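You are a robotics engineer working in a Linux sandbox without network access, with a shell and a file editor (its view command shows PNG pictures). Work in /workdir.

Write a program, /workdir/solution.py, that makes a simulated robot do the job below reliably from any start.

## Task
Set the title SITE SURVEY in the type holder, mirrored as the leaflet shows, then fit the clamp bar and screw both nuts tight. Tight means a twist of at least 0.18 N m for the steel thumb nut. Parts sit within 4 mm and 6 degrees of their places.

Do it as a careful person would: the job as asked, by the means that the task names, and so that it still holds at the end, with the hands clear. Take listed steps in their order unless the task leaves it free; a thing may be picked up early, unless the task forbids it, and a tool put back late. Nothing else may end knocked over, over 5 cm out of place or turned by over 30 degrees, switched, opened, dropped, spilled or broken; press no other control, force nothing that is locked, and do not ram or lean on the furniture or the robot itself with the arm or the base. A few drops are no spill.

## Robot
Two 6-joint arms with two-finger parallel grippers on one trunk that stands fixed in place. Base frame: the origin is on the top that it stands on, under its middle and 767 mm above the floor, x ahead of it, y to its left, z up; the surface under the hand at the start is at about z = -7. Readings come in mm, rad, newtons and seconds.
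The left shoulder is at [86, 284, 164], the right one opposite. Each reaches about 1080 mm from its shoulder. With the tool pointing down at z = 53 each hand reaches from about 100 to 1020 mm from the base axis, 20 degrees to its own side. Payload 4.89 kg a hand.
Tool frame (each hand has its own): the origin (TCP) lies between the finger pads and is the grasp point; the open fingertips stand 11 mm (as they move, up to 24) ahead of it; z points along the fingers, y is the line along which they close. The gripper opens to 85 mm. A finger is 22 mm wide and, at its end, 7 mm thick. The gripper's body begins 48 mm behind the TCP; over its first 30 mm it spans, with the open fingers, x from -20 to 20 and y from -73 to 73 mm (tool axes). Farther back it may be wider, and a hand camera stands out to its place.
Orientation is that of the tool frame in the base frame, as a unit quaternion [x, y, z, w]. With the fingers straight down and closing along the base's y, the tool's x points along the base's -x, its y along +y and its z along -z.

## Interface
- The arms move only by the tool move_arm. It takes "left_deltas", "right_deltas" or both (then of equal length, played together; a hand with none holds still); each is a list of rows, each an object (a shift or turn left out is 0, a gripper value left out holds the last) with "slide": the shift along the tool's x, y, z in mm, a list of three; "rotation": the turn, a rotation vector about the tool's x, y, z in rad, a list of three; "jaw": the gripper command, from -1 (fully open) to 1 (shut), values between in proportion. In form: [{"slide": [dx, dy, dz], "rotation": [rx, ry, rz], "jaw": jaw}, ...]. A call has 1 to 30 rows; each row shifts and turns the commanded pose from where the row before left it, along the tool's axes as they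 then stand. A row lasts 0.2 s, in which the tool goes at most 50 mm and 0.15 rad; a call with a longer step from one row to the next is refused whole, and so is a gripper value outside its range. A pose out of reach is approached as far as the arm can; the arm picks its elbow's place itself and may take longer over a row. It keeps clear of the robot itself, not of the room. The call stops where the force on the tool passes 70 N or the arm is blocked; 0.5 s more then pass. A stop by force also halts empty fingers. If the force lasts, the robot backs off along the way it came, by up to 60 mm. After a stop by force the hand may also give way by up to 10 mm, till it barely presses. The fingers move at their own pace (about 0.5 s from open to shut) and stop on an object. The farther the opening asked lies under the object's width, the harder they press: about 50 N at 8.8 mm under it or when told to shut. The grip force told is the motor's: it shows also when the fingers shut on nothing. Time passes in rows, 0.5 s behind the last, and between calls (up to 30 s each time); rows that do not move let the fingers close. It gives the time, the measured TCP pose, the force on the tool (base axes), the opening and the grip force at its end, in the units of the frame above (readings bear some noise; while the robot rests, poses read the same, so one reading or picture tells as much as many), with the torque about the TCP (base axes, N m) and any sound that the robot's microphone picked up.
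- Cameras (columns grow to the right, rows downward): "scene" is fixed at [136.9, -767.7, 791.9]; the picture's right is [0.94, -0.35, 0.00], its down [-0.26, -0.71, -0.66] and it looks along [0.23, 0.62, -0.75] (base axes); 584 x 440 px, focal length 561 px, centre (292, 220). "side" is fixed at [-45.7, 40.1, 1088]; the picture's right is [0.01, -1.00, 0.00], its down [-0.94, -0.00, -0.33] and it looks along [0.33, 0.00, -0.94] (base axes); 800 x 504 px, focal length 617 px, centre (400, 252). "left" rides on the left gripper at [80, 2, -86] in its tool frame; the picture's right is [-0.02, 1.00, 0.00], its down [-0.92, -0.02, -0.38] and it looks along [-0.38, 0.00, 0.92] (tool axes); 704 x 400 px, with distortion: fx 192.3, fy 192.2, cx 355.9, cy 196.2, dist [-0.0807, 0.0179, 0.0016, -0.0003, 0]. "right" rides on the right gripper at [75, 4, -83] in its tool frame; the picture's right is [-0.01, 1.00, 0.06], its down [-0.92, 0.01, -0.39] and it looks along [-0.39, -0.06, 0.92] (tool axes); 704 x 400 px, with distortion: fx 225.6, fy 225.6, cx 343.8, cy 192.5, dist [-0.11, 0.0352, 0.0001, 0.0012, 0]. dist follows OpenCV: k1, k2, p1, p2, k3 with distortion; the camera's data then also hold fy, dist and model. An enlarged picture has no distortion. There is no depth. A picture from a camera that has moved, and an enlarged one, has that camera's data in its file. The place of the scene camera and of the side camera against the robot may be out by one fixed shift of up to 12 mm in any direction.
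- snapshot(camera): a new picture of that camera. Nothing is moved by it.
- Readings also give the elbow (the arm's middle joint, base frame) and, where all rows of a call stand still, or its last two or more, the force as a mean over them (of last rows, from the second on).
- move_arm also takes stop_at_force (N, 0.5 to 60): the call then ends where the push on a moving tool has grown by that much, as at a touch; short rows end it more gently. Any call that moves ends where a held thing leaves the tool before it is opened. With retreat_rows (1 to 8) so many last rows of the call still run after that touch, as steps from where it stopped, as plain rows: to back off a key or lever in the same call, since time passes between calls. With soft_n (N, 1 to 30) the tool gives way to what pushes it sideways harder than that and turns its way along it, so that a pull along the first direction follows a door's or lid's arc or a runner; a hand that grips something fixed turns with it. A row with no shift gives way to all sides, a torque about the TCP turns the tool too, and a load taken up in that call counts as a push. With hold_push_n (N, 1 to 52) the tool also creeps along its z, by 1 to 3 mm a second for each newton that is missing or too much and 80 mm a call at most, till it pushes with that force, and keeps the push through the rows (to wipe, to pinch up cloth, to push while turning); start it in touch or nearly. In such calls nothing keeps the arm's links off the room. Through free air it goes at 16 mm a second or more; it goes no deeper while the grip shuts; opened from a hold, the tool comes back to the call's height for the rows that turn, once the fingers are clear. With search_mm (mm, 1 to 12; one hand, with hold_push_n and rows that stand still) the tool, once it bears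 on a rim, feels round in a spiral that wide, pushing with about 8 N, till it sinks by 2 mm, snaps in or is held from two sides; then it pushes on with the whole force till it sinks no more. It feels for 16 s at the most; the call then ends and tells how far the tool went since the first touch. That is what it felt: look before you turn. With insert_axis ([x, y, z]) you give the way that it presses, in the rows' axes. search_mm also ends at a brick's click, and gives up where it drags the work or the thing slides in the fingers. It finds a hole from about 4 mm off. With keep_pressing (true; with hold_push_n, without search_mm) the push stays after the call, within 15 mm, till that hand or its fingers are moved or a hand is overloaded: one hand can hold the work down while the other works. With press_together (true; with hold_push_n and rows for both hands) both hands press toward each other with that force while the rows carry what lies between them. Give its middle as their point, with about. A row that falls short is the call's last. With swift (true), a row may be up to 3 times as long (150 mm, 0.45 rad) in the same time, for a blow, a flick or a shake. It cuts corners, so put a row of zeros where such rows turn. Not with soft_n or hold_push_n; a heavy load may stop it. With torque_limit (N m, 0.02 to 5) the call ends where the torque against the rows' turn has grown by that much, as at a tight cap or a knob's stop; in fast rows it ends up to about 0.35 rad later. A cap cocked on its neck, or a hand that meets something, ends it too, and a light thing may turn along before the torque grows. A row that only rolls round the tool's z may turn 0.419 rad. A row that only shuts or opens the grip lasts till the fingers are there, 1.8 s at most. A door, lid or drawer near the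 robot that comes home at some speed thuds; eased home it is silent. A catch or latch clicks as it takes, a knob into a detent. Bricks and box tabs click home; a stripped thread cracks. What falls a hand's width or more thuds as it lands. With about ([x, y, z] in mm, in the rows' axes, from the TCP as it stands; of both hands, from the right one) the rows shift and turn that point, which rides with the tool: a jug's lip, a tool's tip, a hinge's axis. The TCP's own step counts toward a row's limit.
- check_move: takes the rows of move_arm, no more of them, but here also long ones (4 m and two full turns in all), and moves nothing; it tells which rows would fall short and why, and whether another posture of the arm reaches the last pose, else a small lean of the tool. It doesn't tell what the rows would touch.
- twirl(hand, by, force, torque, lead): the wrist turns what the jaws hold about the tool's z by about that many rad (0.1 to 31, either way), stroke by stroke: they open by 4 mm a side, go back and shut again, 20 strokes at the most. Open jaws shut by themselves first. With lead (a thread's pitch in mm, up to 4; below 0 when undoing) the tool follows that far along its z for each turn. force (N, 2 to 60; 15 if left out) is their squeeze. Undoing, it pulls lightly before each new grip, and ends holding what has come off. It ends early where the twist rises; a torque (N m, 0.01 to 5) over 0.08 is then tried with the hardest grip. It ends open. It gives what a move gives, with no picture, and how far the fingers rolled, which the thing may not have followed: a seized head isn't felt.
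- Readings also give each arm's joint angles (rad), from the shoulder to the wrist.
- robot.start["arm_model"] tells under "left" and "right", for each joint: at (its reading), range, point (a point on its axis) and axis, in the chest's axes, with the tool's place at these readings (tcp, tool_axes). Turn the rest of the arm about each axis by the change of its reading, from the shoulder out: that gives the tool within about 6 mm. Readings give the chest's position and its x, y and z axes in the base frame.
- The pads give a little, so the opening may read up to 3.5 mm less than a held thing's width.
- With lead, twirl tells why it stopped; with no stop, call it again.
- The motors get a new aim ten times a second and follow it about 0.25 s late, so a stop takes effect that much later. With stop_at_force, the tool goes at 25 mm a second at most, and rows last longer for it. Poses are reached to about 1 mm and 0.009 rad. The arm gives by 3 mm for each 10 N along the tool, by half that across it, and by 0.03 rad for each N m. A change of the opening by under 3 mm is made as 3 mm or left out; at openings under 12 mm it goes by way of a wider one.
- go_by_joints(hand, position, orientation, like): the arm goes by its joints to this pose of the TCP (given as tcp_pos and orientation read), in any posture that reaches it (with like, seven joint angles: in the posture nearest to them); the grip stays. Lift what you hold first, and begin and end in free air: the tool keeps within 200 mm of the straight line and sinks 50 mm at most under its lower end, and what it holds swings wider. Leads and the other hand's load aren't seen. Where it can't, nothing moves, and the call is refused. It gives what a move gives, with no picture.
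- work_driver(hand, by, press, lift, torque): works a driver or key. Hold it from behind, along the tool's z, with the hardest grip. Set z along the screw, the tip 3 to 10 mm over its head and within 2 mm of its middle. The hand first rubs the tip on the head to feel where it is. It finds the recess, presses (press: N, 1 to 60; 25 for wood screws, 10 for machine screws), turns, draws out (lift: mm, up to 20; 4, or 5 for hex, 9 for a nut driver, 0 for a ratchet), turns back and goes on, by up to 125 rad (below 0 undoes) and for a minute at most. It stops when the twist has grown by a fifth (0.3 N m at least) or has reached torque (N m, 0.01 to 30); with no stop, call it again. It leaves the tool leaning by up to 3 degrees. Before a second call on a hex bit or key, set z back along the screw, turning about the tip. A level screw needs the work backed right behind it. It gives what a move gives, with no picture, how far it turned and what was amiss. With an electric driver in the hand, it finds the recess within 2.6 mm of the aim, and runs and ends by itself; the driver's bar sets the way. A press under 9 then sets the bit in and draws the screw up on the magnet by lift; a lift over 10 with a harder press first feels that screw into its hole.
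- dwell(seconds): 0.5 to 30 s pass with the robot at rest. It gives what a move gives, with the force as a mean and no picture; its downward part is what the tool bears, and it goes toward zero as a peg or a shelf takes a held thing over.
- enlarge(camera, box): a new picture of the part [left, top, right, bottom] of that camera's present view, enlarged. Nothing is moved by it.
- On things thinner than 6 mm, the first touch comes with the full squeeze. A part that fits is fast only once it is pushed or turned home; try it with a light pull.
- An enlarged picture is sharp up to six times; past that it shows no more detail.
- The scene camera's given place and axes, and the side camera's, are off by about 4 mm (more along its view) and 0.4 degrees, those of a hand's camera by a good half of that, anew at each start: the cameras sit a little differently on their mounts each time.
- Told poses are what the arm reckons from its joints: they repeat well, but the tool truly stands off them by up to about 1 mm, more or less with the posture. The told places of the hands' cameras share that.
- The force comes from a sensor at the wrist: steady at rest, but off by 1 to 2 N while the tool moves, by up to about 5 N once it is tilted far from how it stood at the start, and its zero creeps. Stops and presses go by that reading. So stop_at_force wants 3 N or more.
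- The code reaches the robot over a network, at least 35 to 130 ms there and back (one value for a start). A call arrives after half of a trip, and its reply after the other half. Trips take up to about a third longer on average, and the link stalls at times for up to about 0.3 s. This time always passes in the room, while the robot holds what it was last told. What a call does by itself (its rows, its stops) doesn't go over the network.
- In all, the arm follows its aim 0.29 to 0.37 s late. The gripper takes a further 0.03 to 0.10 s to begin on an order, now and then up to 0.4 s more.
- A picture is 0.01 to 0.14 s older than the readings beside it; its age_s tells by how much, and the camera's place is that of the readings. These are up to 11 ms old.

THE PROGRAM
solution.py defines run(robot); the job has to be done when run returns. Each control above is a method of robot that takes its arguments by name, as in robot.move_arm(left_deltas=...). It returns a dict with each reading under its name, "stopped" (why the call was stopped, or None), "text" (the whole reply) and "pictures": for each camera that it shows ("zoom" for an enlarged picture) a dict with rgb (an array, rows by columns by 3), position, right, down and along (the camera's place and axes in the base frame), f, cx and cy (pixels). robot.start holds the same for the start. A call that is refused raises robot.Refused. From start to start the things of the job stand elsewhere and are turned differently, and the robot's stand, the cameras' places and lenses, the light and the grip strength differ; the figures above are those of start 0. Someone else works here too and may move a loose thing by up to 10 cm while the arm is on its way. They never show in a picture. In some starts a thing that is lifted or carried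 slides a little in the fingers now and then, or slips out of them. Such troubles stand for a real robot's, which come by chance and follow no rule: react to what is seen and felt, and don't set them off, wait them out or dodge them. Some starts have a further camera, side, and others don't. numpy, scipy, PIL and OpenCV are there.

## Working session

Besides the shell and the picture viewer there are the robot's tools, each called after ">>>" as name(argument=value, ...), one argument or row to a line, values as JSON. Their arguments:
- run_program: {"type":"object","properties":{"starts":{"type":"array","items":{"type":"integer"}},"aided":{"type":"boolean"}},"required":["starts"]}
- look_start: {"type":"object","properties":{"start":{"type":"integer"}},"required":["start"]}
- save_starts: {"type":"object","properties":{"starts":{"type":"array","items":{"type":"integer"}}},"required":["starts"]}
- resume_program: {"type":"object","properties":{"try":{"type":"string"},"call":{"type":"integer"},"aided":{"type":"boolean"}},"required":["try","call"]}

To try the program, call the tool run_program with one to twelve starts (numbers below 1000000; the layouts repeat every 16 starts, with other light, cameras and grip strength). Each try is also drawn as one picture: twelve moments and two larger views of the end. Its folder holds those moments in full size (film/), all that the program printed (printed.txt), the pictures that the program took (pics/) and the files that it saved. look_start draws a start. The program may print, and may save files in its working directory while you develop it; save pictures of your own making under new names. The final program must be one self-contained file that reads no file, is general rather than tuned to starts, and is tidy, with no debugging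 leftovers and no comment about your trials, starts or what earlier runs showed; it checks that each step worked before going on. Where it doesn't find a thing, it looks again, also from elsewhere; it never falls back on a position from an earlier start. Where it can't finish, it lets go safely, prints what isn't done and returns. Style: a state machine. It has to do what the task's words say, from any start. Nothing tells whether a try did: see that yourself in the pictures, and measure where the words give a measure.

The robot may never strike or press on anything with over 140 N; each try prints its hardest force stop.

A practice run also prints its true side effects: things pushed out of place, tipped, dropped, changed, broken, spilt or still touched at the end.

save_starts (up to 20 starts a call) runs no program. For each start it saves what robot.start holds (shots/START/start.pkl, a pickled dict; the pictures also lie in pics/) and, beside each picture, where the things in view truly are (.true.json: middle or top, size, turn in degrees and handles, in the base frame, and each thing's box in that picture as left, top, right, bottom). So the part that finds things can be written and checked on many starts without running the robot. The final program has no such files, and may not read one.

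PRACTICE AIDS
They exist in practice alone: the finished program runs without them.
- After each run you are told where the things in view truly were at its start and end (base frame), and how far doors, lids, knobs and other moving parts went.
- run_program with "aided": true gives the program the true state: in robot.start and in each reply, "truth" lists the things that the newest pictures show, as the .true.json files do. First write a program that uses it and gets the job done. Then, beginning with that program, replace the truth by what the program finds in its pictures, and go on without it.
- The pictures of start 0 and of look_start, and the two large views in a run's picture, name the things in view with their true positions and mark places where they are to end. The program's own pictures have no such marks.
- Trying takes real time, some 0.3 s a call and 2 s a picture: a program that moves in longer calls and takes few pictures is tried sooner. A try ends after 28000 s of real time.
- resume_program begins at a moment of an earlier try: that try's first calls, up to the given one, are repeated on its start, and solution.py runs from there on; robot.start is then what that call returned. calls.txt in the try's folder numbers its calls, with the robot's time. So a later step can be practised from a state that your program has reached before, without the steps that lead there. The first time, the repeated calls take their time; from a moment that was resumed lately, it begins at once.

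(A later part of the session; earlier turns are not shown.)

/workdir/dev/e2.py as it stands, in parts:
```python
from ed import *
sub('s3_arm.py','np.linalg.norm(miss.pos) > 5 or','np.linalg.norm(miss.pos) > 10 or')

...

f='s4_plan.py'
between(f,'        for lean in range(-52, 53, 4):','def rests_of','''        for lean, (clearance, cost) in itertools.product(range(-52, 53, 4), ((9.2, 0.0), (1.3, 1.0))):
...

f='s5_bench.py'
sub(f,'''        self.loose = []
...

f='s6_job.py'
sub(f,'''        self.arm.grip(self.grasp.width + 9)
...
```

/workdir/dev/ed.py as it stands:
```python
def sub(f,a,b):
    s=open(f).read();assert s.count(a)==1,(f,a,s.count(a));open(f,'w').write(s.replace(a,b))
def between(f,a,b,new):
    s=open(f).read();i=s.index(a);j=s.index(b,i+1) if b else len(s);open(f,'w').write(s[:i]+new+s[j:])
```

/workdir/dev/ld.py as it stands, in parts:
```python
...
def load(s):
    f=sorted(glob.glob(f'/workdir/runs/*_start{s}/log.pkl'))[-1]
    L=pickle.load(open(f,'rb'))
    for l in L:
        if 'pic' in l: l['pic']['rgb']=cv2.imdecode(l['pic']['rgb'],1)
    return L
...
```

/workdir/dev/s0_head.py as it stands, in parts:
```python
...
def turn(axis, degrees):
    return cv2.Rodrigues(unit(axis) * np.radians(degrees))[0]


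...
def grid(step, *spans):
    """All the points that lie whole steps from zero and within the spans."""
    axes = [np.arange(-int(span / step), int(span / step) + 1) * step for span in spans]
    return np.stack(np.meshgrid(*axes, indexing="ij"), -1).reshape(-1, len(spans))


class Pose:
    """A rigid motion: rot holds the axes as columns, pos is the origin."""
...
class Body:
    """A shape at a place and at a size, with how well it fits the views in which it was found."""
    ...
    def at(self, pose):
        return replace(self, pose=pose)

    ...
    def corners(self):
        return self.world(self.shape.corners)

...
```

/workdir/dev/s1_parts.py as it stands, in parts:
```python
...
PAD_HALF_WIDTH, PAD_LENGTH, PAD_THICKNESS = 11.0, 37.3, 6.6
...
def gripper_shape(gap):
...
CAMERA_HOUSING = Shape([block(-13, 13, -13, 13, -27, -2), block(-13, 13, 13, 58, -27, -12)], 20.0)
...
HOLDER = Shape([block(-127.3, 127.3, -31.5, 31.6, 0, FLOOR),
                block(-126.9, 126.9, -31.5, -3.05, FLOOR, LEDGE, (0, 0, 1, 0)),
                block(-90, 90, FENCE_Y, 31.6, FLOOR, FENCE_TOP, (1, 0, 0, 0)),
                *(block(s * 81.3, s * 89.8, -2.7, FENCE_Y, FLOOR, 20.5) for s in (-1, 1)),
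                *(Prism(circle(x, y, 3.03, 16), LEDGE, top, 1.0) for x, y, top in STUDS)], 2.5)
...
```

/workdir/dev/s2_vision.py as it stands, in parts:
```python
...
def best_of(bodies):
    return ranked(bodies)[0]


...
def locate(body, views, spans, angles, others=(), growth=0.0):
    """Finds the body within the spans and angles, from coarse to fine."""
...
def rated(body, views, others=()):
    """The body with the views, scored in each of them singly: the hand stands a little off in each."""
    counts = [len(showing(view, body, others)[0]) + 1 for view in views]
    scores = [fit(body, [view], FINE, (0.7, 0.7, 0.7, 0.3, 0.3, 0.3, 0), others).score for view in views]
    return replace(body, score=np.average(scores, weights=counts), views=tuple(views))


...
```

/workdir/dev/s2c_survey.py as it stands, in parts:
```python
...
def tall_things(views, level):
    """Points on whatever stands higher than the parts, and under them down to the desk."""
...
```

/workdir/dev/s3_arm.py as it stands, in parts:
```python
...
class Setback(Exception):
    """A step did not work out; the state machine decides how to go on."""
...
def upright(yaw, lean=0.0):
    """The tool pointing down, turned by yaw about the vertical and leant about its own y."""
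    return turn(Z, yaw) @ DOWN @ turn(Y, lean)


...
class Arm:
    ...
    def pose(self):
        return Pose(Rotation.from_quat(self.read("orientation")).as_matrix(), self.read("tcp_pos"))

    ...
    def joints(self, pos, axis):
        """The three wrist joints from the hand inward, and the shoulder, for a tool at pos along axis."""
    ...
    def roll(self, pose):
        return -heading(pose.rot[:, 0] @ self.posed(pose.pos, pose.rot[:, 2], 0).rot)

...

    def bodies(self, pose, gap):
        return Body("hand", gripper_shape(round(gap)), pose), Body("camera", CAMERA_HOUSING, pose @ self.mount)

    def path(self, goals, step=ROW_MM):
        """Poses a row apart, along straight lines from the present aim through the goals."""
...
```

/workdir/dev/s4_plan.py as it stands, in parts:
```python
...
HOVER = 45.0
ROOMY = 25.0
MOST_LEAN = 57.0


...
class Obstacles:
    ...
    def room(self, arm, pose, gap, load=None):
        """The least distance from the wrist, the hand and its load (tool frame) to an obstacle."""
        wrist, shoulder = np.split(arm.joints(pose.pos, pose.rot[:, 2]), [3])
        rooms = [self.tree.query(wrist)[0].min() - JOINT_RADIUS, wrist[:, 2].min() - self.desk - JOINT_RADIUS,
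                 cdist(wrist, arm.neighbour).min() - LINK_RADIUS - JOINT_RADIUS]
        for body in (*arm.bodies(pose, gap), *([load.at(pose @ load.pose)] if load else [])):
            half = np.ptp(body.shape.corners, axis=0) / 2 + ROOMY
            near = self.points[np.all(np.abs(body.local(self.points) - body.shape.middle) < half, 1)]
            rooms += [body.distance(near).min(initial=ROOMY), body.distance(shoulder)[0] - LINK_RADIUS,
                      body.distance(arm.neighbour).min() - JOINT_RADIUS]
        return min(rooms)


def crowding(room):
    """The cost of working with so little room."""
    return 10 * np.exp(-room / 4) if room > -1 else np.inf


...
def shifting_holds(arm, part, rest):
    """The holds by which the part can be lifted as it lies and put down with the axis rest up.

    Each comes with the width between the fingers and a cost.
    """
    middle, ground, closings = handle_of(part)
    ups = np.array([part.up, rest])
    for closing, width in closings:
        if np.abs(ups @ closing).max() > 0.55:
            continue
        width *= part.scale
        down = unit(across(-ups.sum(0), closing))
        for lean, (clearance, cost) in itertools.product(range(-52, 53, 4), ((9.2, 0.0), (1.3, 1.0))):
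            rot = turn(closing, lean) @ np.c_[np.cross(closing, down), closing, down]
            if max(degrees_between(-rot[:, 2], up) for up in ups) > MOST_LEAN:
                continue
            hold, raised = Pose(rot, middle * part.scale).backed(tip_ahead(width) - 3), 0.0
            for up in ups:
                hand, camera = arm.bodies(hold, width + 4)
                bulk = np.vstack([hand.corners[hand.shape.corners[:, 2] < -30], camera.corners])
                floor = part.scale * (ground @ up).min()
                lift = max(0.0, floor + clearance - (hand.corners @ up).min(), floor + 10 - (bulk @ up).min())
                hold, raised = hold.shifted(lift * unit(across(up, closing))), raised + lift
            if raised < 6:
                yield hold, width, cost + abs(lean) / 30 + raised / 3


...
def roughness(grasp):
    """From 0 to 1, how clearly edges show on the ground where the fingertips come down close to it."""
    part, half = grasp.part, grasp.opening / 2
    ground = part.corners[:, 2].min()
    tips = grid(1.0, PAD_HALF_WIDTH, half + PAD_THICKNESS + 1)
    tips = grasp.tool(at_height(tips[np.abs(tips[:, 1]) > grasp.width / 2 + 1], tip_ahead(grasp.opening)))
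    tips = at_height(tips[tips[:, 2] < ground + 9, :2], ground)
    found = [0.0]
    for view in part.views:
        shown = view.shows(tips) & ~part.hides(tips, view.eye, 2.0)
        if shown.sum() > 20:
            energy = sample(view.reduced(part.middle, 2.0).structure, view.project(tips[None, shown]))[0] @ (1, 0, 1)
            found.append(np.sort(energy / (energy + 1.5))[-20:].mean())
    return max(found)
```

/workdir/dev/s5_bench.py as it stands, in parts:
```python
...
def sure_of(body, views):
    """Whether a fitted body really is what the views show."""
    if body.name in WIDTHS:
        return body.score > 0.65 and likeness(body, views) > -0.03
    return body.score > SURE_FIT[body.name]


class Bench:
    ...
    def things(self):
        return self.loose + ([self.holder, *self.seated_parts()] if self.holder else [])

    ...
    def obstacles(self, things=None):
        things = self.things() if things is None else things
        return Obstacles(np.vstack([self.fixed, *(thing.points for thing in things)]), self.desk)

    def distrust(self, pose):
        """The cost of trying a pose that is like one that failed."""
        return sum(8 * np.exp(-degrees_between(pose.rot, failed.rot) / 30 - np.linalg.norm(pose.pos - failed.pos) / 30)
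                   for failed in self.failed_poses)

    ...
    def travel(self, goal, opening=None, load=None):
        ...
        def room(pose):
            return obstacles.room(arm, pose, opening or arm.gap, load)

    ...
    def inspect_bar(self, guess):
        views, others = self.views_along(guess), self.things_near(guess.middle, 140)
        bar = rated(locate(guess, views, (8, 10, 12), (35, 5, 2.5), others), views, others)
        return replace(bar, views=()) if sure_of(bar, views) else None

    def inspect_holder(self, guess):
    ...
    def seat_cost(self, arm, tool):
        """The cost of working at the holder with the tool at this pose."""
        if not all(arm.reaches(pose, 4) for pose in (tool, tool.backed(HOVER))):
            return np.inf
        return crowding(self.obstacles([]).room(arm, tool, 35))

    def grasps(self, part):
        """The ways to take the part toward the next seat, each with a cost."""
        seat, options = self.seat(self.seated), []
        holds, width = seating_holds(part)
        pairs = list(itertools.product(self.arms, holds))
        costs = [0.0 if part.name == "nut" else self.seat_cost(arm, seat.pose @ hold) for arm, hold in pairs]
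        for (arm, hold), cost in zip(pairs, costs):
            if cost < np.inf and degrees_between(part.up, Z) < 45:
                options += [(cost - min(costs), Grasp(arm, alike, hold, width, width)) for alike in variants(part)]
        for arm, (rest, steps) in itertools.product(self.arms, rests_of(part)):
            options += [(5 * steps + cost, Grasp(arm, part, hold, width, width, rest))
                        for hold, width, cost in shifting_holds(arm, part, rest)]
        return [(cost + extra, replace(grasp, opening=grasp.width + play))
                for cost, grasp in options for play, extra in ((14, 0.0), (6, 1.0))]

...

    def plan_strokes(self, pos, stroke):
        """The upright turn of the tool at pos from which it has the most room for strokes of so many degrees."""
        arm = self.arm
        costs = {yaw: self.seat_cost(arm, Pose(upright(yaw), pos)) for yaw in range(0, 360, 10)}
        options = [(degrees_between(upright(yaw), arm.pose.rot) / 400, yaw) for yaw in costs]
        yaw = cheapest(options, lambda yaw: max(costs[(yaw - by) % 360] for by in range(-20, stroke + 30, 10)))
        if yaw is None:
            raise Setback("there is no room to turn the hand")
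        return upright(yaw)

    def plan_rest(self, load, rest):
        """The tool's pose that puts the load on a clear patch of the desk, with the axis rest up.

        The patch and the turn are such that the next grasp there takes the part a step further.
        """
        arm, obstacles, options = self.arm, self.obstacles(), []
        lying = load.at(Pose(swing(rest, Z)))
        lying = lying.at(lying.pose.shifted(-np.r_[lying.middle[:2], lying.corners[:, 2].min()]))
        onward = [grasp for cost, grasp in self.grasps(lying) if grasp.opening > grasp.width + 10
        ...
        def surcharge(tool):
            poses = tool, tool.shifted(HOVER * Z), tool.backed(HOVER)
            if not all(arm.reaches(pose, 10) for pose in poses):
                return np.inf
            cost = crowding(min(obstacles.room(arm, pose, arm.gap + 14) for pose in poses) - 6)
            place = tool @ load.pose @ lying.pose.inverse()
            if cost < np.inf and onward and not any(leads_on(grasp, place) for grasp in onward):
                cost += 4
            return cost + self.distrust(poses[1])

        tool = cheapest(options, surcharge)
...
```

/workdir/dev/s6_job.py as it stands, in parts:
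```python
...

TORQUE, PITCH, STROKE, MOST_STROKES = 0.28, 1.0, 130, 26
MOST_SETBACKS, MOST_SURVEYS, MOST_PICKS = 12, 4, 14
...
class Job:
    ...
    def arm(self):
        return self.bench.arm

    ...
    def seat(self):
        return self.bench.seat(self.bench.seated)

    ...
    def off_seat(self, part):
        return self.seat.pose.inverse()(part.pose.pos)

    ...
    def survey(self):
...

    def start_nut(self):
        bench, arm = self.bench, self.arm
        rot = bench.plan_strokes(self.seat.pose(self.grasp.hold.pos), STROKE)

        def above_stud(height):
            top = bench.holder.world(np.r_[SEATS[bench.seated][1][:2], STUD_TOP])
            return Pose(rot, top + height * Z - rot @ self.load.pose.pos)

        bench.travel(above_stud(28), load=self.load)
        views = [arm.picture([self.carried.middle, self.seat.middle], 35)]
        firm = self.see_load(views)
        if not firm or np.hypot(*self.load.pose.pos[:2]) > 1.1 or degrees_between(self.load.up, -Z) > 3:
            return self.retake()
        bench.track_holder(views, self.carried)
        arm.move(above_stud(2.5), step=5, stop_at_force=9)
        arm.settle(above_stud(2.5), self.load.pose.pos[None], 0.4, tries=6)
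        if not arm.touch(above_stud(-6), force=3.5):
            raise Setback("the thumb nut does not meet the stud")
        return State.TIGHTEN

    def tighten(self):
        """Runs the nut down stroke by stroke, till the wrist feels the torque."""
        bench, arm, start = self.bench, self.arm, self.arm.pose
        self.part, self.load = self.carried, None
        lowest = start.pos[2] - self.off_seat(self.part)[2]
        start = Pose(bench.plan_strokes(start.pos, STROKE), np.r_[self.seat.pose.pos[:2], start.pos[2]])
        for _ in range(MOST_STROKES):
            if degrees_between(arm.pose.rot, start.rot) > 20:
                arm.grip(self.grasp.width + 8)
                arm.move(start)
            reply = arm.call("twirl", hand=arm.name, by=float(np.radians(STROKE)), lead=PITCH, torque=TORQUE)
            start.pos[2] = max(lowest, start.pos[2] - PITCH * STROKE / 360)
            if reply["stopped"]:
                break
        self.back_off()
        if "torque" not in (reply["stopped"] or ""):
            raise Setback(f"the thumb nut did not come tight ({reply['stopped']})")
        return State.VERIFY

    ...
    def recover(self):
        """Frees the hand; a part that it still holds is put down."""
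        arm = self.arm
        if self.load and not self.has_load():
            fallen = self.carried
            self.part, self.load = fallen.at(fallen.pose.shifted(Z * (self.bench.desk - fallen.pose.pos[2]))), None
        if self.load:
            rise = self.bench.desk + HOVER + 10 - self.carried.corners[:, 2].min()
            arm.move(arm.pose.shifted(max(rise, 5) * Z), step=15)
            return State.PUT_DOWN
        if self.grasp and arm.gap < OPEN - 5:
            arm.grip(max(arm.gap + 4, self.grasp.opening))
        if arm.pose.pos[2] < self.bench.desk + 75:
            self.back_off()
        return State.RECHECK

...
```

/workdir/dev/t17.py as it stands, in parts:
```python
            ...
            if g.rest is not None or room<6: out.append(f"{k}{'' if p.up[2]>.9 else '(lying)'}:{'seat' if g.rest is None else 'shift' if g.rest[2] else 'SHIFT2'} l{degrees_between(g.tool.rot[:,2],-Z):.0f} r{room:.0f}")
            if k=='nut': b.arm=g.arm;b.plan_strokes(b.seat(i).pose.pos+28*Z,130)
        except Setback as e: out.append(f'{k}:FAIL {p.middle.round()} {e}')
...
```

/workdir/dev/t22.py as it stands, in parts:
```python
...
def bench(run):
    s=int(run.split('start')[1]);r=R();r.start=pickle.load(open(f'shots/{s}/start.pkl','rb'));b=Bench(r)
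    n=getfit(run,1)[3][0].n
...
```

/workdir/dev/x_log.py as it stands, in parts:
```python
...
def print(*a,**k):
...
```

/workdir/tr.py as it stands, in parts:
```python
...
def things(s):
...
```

View /workdir/pics/a.png

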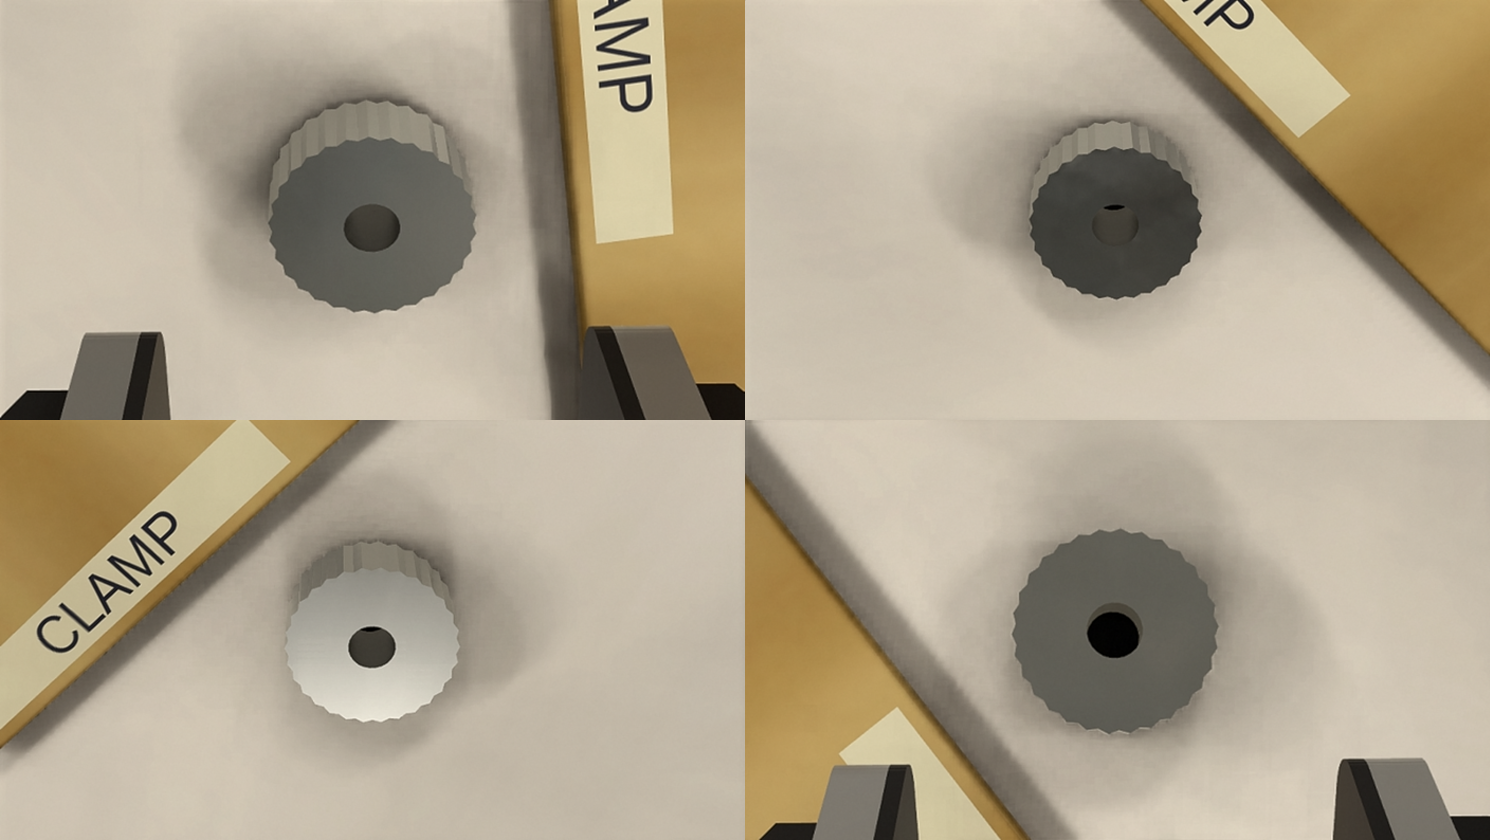

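```bash
cd /workdir/dev; cat > e3.py <<'EOF'
from ed import *
f='s3_arm.py'
sub(f,'''    def bodies(self, pose, gap):
        return Body("hand", gripper_shape(round(gap)), pose), Body("camera", CAMERA_HOUSING, pose @ self.mount)
''','''    def bodies(self, pose, gap, load=None):
        """The hand, its camera and its load (tool frame), with the tool at the pose."""
        bodies = [Body("hand", gripper_shape(round(gap)), pose), Body("camera", CAMERA_HOUSING, pose @ self.mount)]
        return bodies + ([load.at(pose @ load.pose)] if load else [])
''')
f='s4_plan.py'
sub(f,'in (*arm.bodies(pose, gap), *([load.at(pose @ load.pose)] if load else [])):','in arm.bodies(pose, gap, load):')
sub(f,'''        return min(rooms)
''','''        return min(rooms)

    def room_to_pass(self, arm, pose, gap, load):
        """The room for a hand on its way, which also has to clear the boards and what else lies flat."""
        lowest = min(body.corners[:, 2].min() for body in arm.bodies(pose, gap, load))
        return min(lowest - self.desk - LOW_THINGS, self.room(arm, pose, gap, load))
''')
sub(f,'ROOMY = 25.0\n','ROOMY = 25.0\nLOW_THINGS = 18.0\n')
sub(f,'grid(1.0, PAD_HALF_WIDTH, half + PAD_THICKNESS + 1)','grid(1.0, PAD_HALF_WIDTH + 2, half + PAD_THICKNESS + 5)')
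sub(f,'''                yield hold, width, cost + abs(lean) / 30 + raised / 3''','''                yield hold, width, cost + abs(lean) / 30 + raised / 3 + 1.5 * abs(closing[1]) * (part.name == "bar")''')
sub(f,'''    Each comes with the width between the fingers and a cost.
''','''    Each comes with the width between the fingers and a cost. The bar is steadiest between
    fingers that close along it.
''')
f='s5_bench.py'
sub(f,'return obstacles.room(arm, pose, opening or arm.gap, load)','return obstacles.room_to_pass(arm, pose, opening or arm.gap, load)')
sub(f,'''        bar = rated(locate(guess, views, (8, 10, 12), (35, 5, 2.5), others), views, others)
        return replace(bar, views=()) if sure_of(bar, views) else None
''','''        bar = locate(guess, views, (8, 10, 12), (35, 5, 2.5), others)
        bars = [rated(bar, views, others) for bar in (bar, locate(bar, views, (50, 2, 4), (3, 1, 1), others))]
        bar = best_of(bars)
        return replace(bar, views=()) if bar.score > 0.63 else None
''')
sub(f,'''        costs = [0.0 if part.name == "nut" else self.seat_cost(arm, seat.pose @ hold) for arm, hold in pairs]
''','''        costs = [self.strokes(arm, seat.pose(hold.pos))[0] if part.name == "nut"
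                 else self.seat_cost(arm, seat.pose @ hold) for arm, hold in pairs]
''')
between(f,'    def plan_strokes(','    def plan_rest(','')
sub(f,'''    def grasps(self, part):''','''    def strokes(self, arm, pos):
        """The roomiest way to turn a nut with the tool at pos: its cost, where a stroke starts and its degrees."""
        costs = {yaw: self.seat_cost(arm, Pose(upright(yaw), pos)) for yaw in range(0, 360, 10)}
        options = [(max(costs[(yaw - by) % 360] for by in range(-20, stroke + 30, 10)) + extra
                    + abs(arm.roll(Pose(upright(yaw), pos)) - arm.roll(arm.pose)) / 400, upright(yaw), stroke)
                   for yaw in costs for stroke, extra in ((130, 0), (90, 2), (50, 5))]
        return min(options, key=lambda option: option[0])

    def grasps(self, part):''')
sub(f,'''            return cost + self.distrust(poses[1])
''','''            return cost + self.distrust(poses[1]) + (abs(arm.roll(tool) - arm.roll(arm.pose)) > 190)
''')
f='s6_job.py'
sub(f,'TORQUE, PITCH, STROKE, MOST_STROKES = 0.28, 1.0, 130, 26','TORQUE, PITCH, MOST_TURNS = 0.28, 1.0, 10')
sub(f,'''        rot = bench.plan_strokes(self.seat.pose(self.grasp.hold.pos), STROKE)
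''','''        rot, _ = self.plan_strokes()
''')
sub(f,'''    def start_nut(self):''','''    def plan_strokes(self):
        cost, rot, stroke = self.bench.strokes(self.arm, self.seat.pose(self.grasp.hold.pos))
        if cost == np.inf:
            raise Setback("there is no room to turn the hand")
        return rot, stroke

    def start_nut(self):''')
sub(f,'''        bench, arm, start = self.bench, self.arm, self.arm.pose
        self.part, self.load = self.carried, None
        lowest = start.pos[2] - self.off_seat(self.part)[2]
        start = Pose(bench.plan_strokes(start.pos, STROKE), np.r_[self.seat.pose.pos[:2], start.pos[2]])
        for _ in range(MOST_STROKES):
''','''        arm = self.arm
        self.part, self.load = self.carried, None
        rot, stroke = self.plan_strokes()
        start = Pose(rot, np.r_[self.seat.pose.pos[:2], arm.pose.pos[2]])
        lowest = start.pos[2] - self.off_seat(self.part)[2]
        for _ in range(0, 360 * MOST_TURNS, stroke):
''')
sub(f,'np.radians(STROKE)','np.radians(stroke)');sub(f,'PITCH * STROKE','PITCH * stroke')
sub('t17.py',"b.plan_strokes(b.seat(i).pose.pos+28*Z,130)","out.append(str([(round(float(c),1),s) for c,_,s in (b.strokes(a,b.seat(i).pose.pos+28*Z) for a in b.arms)]))")
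EOF
python3 e3.py; ./build.sh x_log.py; (timeout 550 python3 t17.py "range(0,8)" > /tmp/a.txt 2>&1 &  timeout 550 python3 t17.py "range(8,16)" > /tmp/b.txt 2>&1; wait); cat /tmp/a.txt /tmp/b.txt | sed -E 's/ [A-Z ](\(lying\))?:[a-z]+ l[0-9]+ r[0-9]+//g'; grep -hE "(track|refit) .*'bar'" ../runs/01[678]*/trace.txt | awk '{print $7}' | sort -n | tr '\n' ' '; grep -h -B3 "firm False" ../runs/018*/trace.txt | grep -v " mv \|holder" | tr -s ' ' | cut -c1-170
```

```text
0 nut:shift l20 r25 [(0.0, 130), (0.1, 130)] [(0.0, 130), (0.1, 130)] 3s
1 nut:shift l8 r25 [(0.1, 130), (0.3, 130)] [(0.1, 130), (0.1, 130)] 3s
2 [(0.0, 130), (0.0, 130)] [(0.0, 130), (0.0, 130)] 3s
3 [(0.0, 130), (0.0, 130)] [(0.0, 130), (0.0, 130)] 3s
4 [(0.0, 130), (0.0, 130)] nut:shift l8 r20 [(0.0, 130), (0.1, 130)] 3s
5 [(0.0, 130), (0.0, 130)] [(0.0, 130), (0.0, 130)] 3s
6 bar:shift l24 r17 [(0.0, 130), (0.0, 130)] [(0.0, 130), (0.0, 130)] 3s
7 [(0.0, 130), (0.0, 130)] [(0.0, 130), (0.0, 130)] 3s
8 [(0.0, 130), (0.0, 130)] [(0.0, 130), (0.0, 130)] 3s
9 nut:shift l4 r25 [(0.2, 130), (0.1, 130)] [(0.2, 130), (0.1, 130)] 3s
10 [(0.0, 130), (0.1, 130)] [(0.0, 130), (0.1, 130)] 3s
11 bar:shift l12 r25 [(0.0, 130), (0.0, 130)] [(0.0, 130), (0.0, 130)] 3s
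12 bar:shift l24 r16 [(0.0, 130), (0.1, 130)] [(0.0, 130), (0.0, 130)] 3s
13 [(0.0, 130), (0.1, 130)] [(0.0, 130), (0.1, 130)] 3s
14 [(0.0, 130), (0.0, 130)] [(0.0, 130), (0.0, 130)] 3s
15 bar:shift l6 r25 nut:shift l4 r25 [(0.0, 130), (0.0, 130)] [(0.0, 130), (0.0, 130)] 4s
[ [ [ [ [ [ [ [ [ [ [ [ [ [ [ [-0. [-0.08 [-0.1 [-0.21 [-0.33 [-0.34 [-0.49 [-0.78 [-1.5 0.17 0.27 0.33 0.50 0.50 0.55 0.56 0.57 0.58 0.59 0.60 0.62 0.67 0.69 0.70 0.81 0.87 0.88 0.88 0.88 0.88 0.89 0.90 0.92 0.92 0.93 0.93 0.93 0.94 0.94 0.95 0.96 0.96 0.96 0.97 0.97 0.97 0.97 0.98 0.99 0.99 1.00 1.00 1.00 1.00 1.00 1.00  618.3 refit #83 [137] ' ' 0.88 [-2. 0.71 0.01 -0.53 0.09 -0.25]
 618.3 locate #84 [137] ' ' at [327.8 5.3 49.3] yaw 160.1 up [-0.04 -0. 1. ] sc 0.942 score 0.84 [ 2.17 0.06 -1.84 0. 2.11 -0. ]
 618.3 load firm False [-4.7 0.5 26.4] tilt 0.77
--
1070.0 refit #152 [227, 228] 'bar' 0.17 [-1.22 0.58 -0.05 0.12 0.39 -0.3 ]
1070.0 locate #153 [227, 228] 'bar' at [370.8 18.8 58.2] yaw -116.9 up [-0. 0.01 1. ] sc 0.995 score 1.00 [-0.09 1.07 1.39 0.64 0.04 3.5 ]
1070.0 load firm False [ 2.5 -0.4 26.8] tilt 3.96
--
1376.7 refit #171 [238] 'nut' 0.70 [ 0.56 -0.05 -0.03 0.04 -0.7 -0.01]
1376.7 locate #172 [238] 'nut' at [427.6 118.3 55.7] yaw 39.9 up [ 0.07 -0. 1. ] sc 0.995 score 0.80 [ 3.5 -0.21 1.16 -0. -4.2 -0. ]
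1376.7 load firm False [-3. -0.1 25.7] tilt 4.06
```

```bash
cd /workdir/dev; cat > /tmp/t.py <<'EOF'
import sys;sys.path.insert(0,'/workdir/dev')
from t22 import *
b,s=bench('018_start9');P=tall_things(b.survey.views,b.survey.level)
h=[t for t in things(s) if 'holder' in t['name']][0];sc=h['size'][0]/256;b.desk=h['foot_top_z'][0];b.scale=sc
b.holder=Body('holder',HOLDER,Pose(turn(Z,h['yaw']),[*h['centre'][:2],b.desk]),sc)
p=b.seat(12).pose.pos;print(p,[t for t in things(s) if 'leaf' in t['name']])
b.fixed=np.vstack([b.fixed,P]);d=np.linalg.norm((P-p)[:,:2],axis=1);print(P[np.argsort(d)[:3]],np.sort(d)[:3])
for a in b.arms: print(b.strokes(a,p+28*Z)[::2],[round(b.obstacles([]).room(a,Pose(upright(y),p+28*Z),35)) for y in range(0,360,30)],a.joints(p+28*Z,-Z).round())
EOF
python3 /tmp/t.py; for f in ../runs/01[678]*/trace.txt; do awk -v f=${f:8:12} '/^ *[0-9.]+ [A-Z_]+ [0-9]/{st=$2} /(track|refit) .*.bar. 0\.[0-6]/{print f,st,$0}' $f; done | tr -s ' ' | cut -c1-130 | grep -v start12; python3 fv.py 018_start13 171 172 s380
```

```text
[437.49 108.55  20.72] []
[[492.11 108.71  -7.  ]
 [491.09 120.67  -7.  ]
 [493.13  96.76  -7.  ]] [54.61 54.95 56.87]
(np.float64(2.0010754965697095), 130) [25, 25, 14, 10, 9, 23, 25, 25, 14, 10, 9, 23] [[437. 109. 291.]
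 [346. 149. 291.]
 [400. 272. 291.]
 [  6. 297. 164.]]
(np.float64(1.9199360989610161), 130) [25, 25, 14, 10, 9, 23, 25, 25, 14, 10, 9, 23] [[ 437.  109.  291.]
 [ 364.   41.  291.]
 [ 454.  -58.  291.]
 [ -31. -321.  164.]]
018_start13/ FIT_BAR 1070.0 refit #152 [227, 228] 'bar' 0.17 [-1.22 0.58 -0.05 0.12 0.39 -0.3 ]
```

View /workdir/pics/a.png

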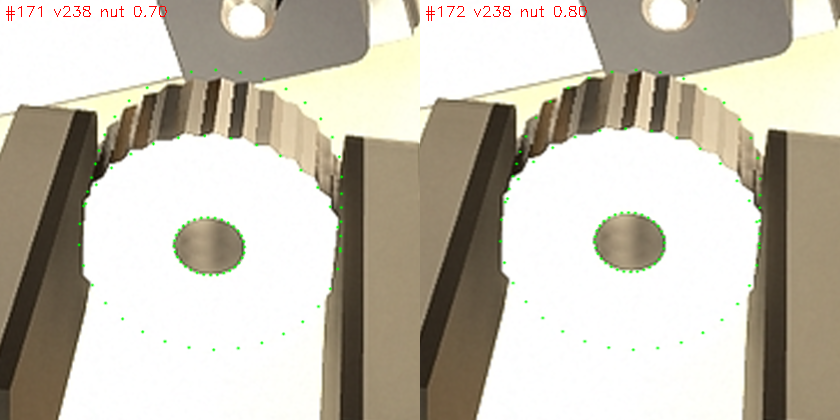

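```bash
cd /workdir/dev; grep -E "SURVEY" ../runs/018_start9/trace.txt; grep -E "locate.*holder" ../runs/018_start9/trace.txt | awk 'NR==1||NR%6==0' | tr -s ' '| cut -c1-120; grep -A18 SURVEY ../runs/018_start9/trace.txt | tail -3 | cut -c1-100; grep -B8 -m1 "no room" ../runs/018_start9/trace.txt | tr -s ' ' | cut -c1-150
```

```text
   5.9 SURVEY 0 call 2 cpu 0
 705.6 SURVEY 7 call 536 cpu 108
 76.8 locate #1 [32, 33, 34, 35] 'holder' at [333.1 59.2 12.9] yaw 33.4 up [-0. -0. 1.] sc 1.021 score 0.81 [ 0.32 -0.17
 318.2 locate #29 [80] 'holder' at [333.4 60.2 12.9] yaw 33.3 up [-0. 0. 1.] sc 1.021 score 0.82 [ 0.77 0.6 0. 0. -0. -0
 455.1 locate #56 [103] 'holder' at [334.8 61.4 15.1] yaw 33.4 up [-0. 0. 1.] sc 1.021 score 0.70 [-0.66 -0.58 0. 0. 0. 
 604.7 locate #85 [127] 'holder' at [336.1 64.1 15.1] yaw 33.5 up [-0. 0. 1.] sc 1.021 score 0.73 [ 0.2 0.2 0. 0. -0. 0.
 823.2 locate #117 [192] 'holder' at [337.4 65.2 15.1] yaw 33.4 up [-0. 0. 1.] sc 1.021 score 0.79 [ 0.33 0.11 -0. 0. -0
 971.0 locate #146 [216, 217] 'holder' at [337.4 65.2 15.1] yaw 33.4 up [-0. 0. 1.] sc 1.021 score 0.82 [ 0. 0.55 -0. -0
1270.7 locate #175 [266, 267, 268, 269] 'holder' at [337.5 65.1 12.9] yaw 33.4 up [-0. 0. 1.] sc 1.021 score 0.71 [-0.08
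1547.6 locate #199 [313, 314, 315, 316] 'holder' at [337.3 65.1 12.9] yaw 33.3 up [-0. 0. 1.] sc 1.021 score 0.69 [-0.41
 740.8     mv l 10 [217.2 329.1  67. ] err [-0.95 -0.14  0.11 -0.26 -0.49  0.22] F [-0.8  0.2  1.1]
 747.5     mv l 25 [218.3 329.7  67.2] err [-0.65 -0.12 -0.42  0.1  -0.19 -0.5 ] F [-0.4 -0.1  0.4]
 747.5   identify #103 [176, 177] ' ' at [187.6 347.3  -9.8] yaw -51.9 up [ 0.98 -0.13 -0.11] sc 1.0
1078.3 grasp 'nut' at [380.1 -59.2 3.7] yaw -0.3 up [-0. 0. 1.] sc 1.021 score 0.97 right rest None lean 0 roll -33 play 14 room 25.00 rough 0.00
1080.6 mv r 4 [380.3 -58.9 70.9] err [-0.15 0.29 0.35 -0. -0.11 0.07] F [-0.2 1.5 -1.1]
1080.6 track #160 [238] 'nut' 0.97 [ 0.33 -0.44 0. -0. -0. -0.02]
1081.6 mv r 1 [379.7 -59.5 51.2] err [ 0.78 0.13 0.05 -0. -0.11 0.06] F [-0.4 1.8 -0.5]
1083.4 mv r 5 [380.3 -59.4 26.1] err [ 0.18 0.23 0.15 -0. -0.11 0.06] F [-0.4 0.3 -0.9]
1084.8 grip 12.11 24.00
1086.1 mv r 3 [379.9 -59.7 71. ] err [ 0.4 -0.3 0.2 0. 0. -0. ] F [-0.2 1. -1.7] off [-147.88 -112.58 21.92]
1086.1 START_NUT 12 call 860 cpu 147
1086.1 !! START_NUT: there is no room to turn the hand.
```

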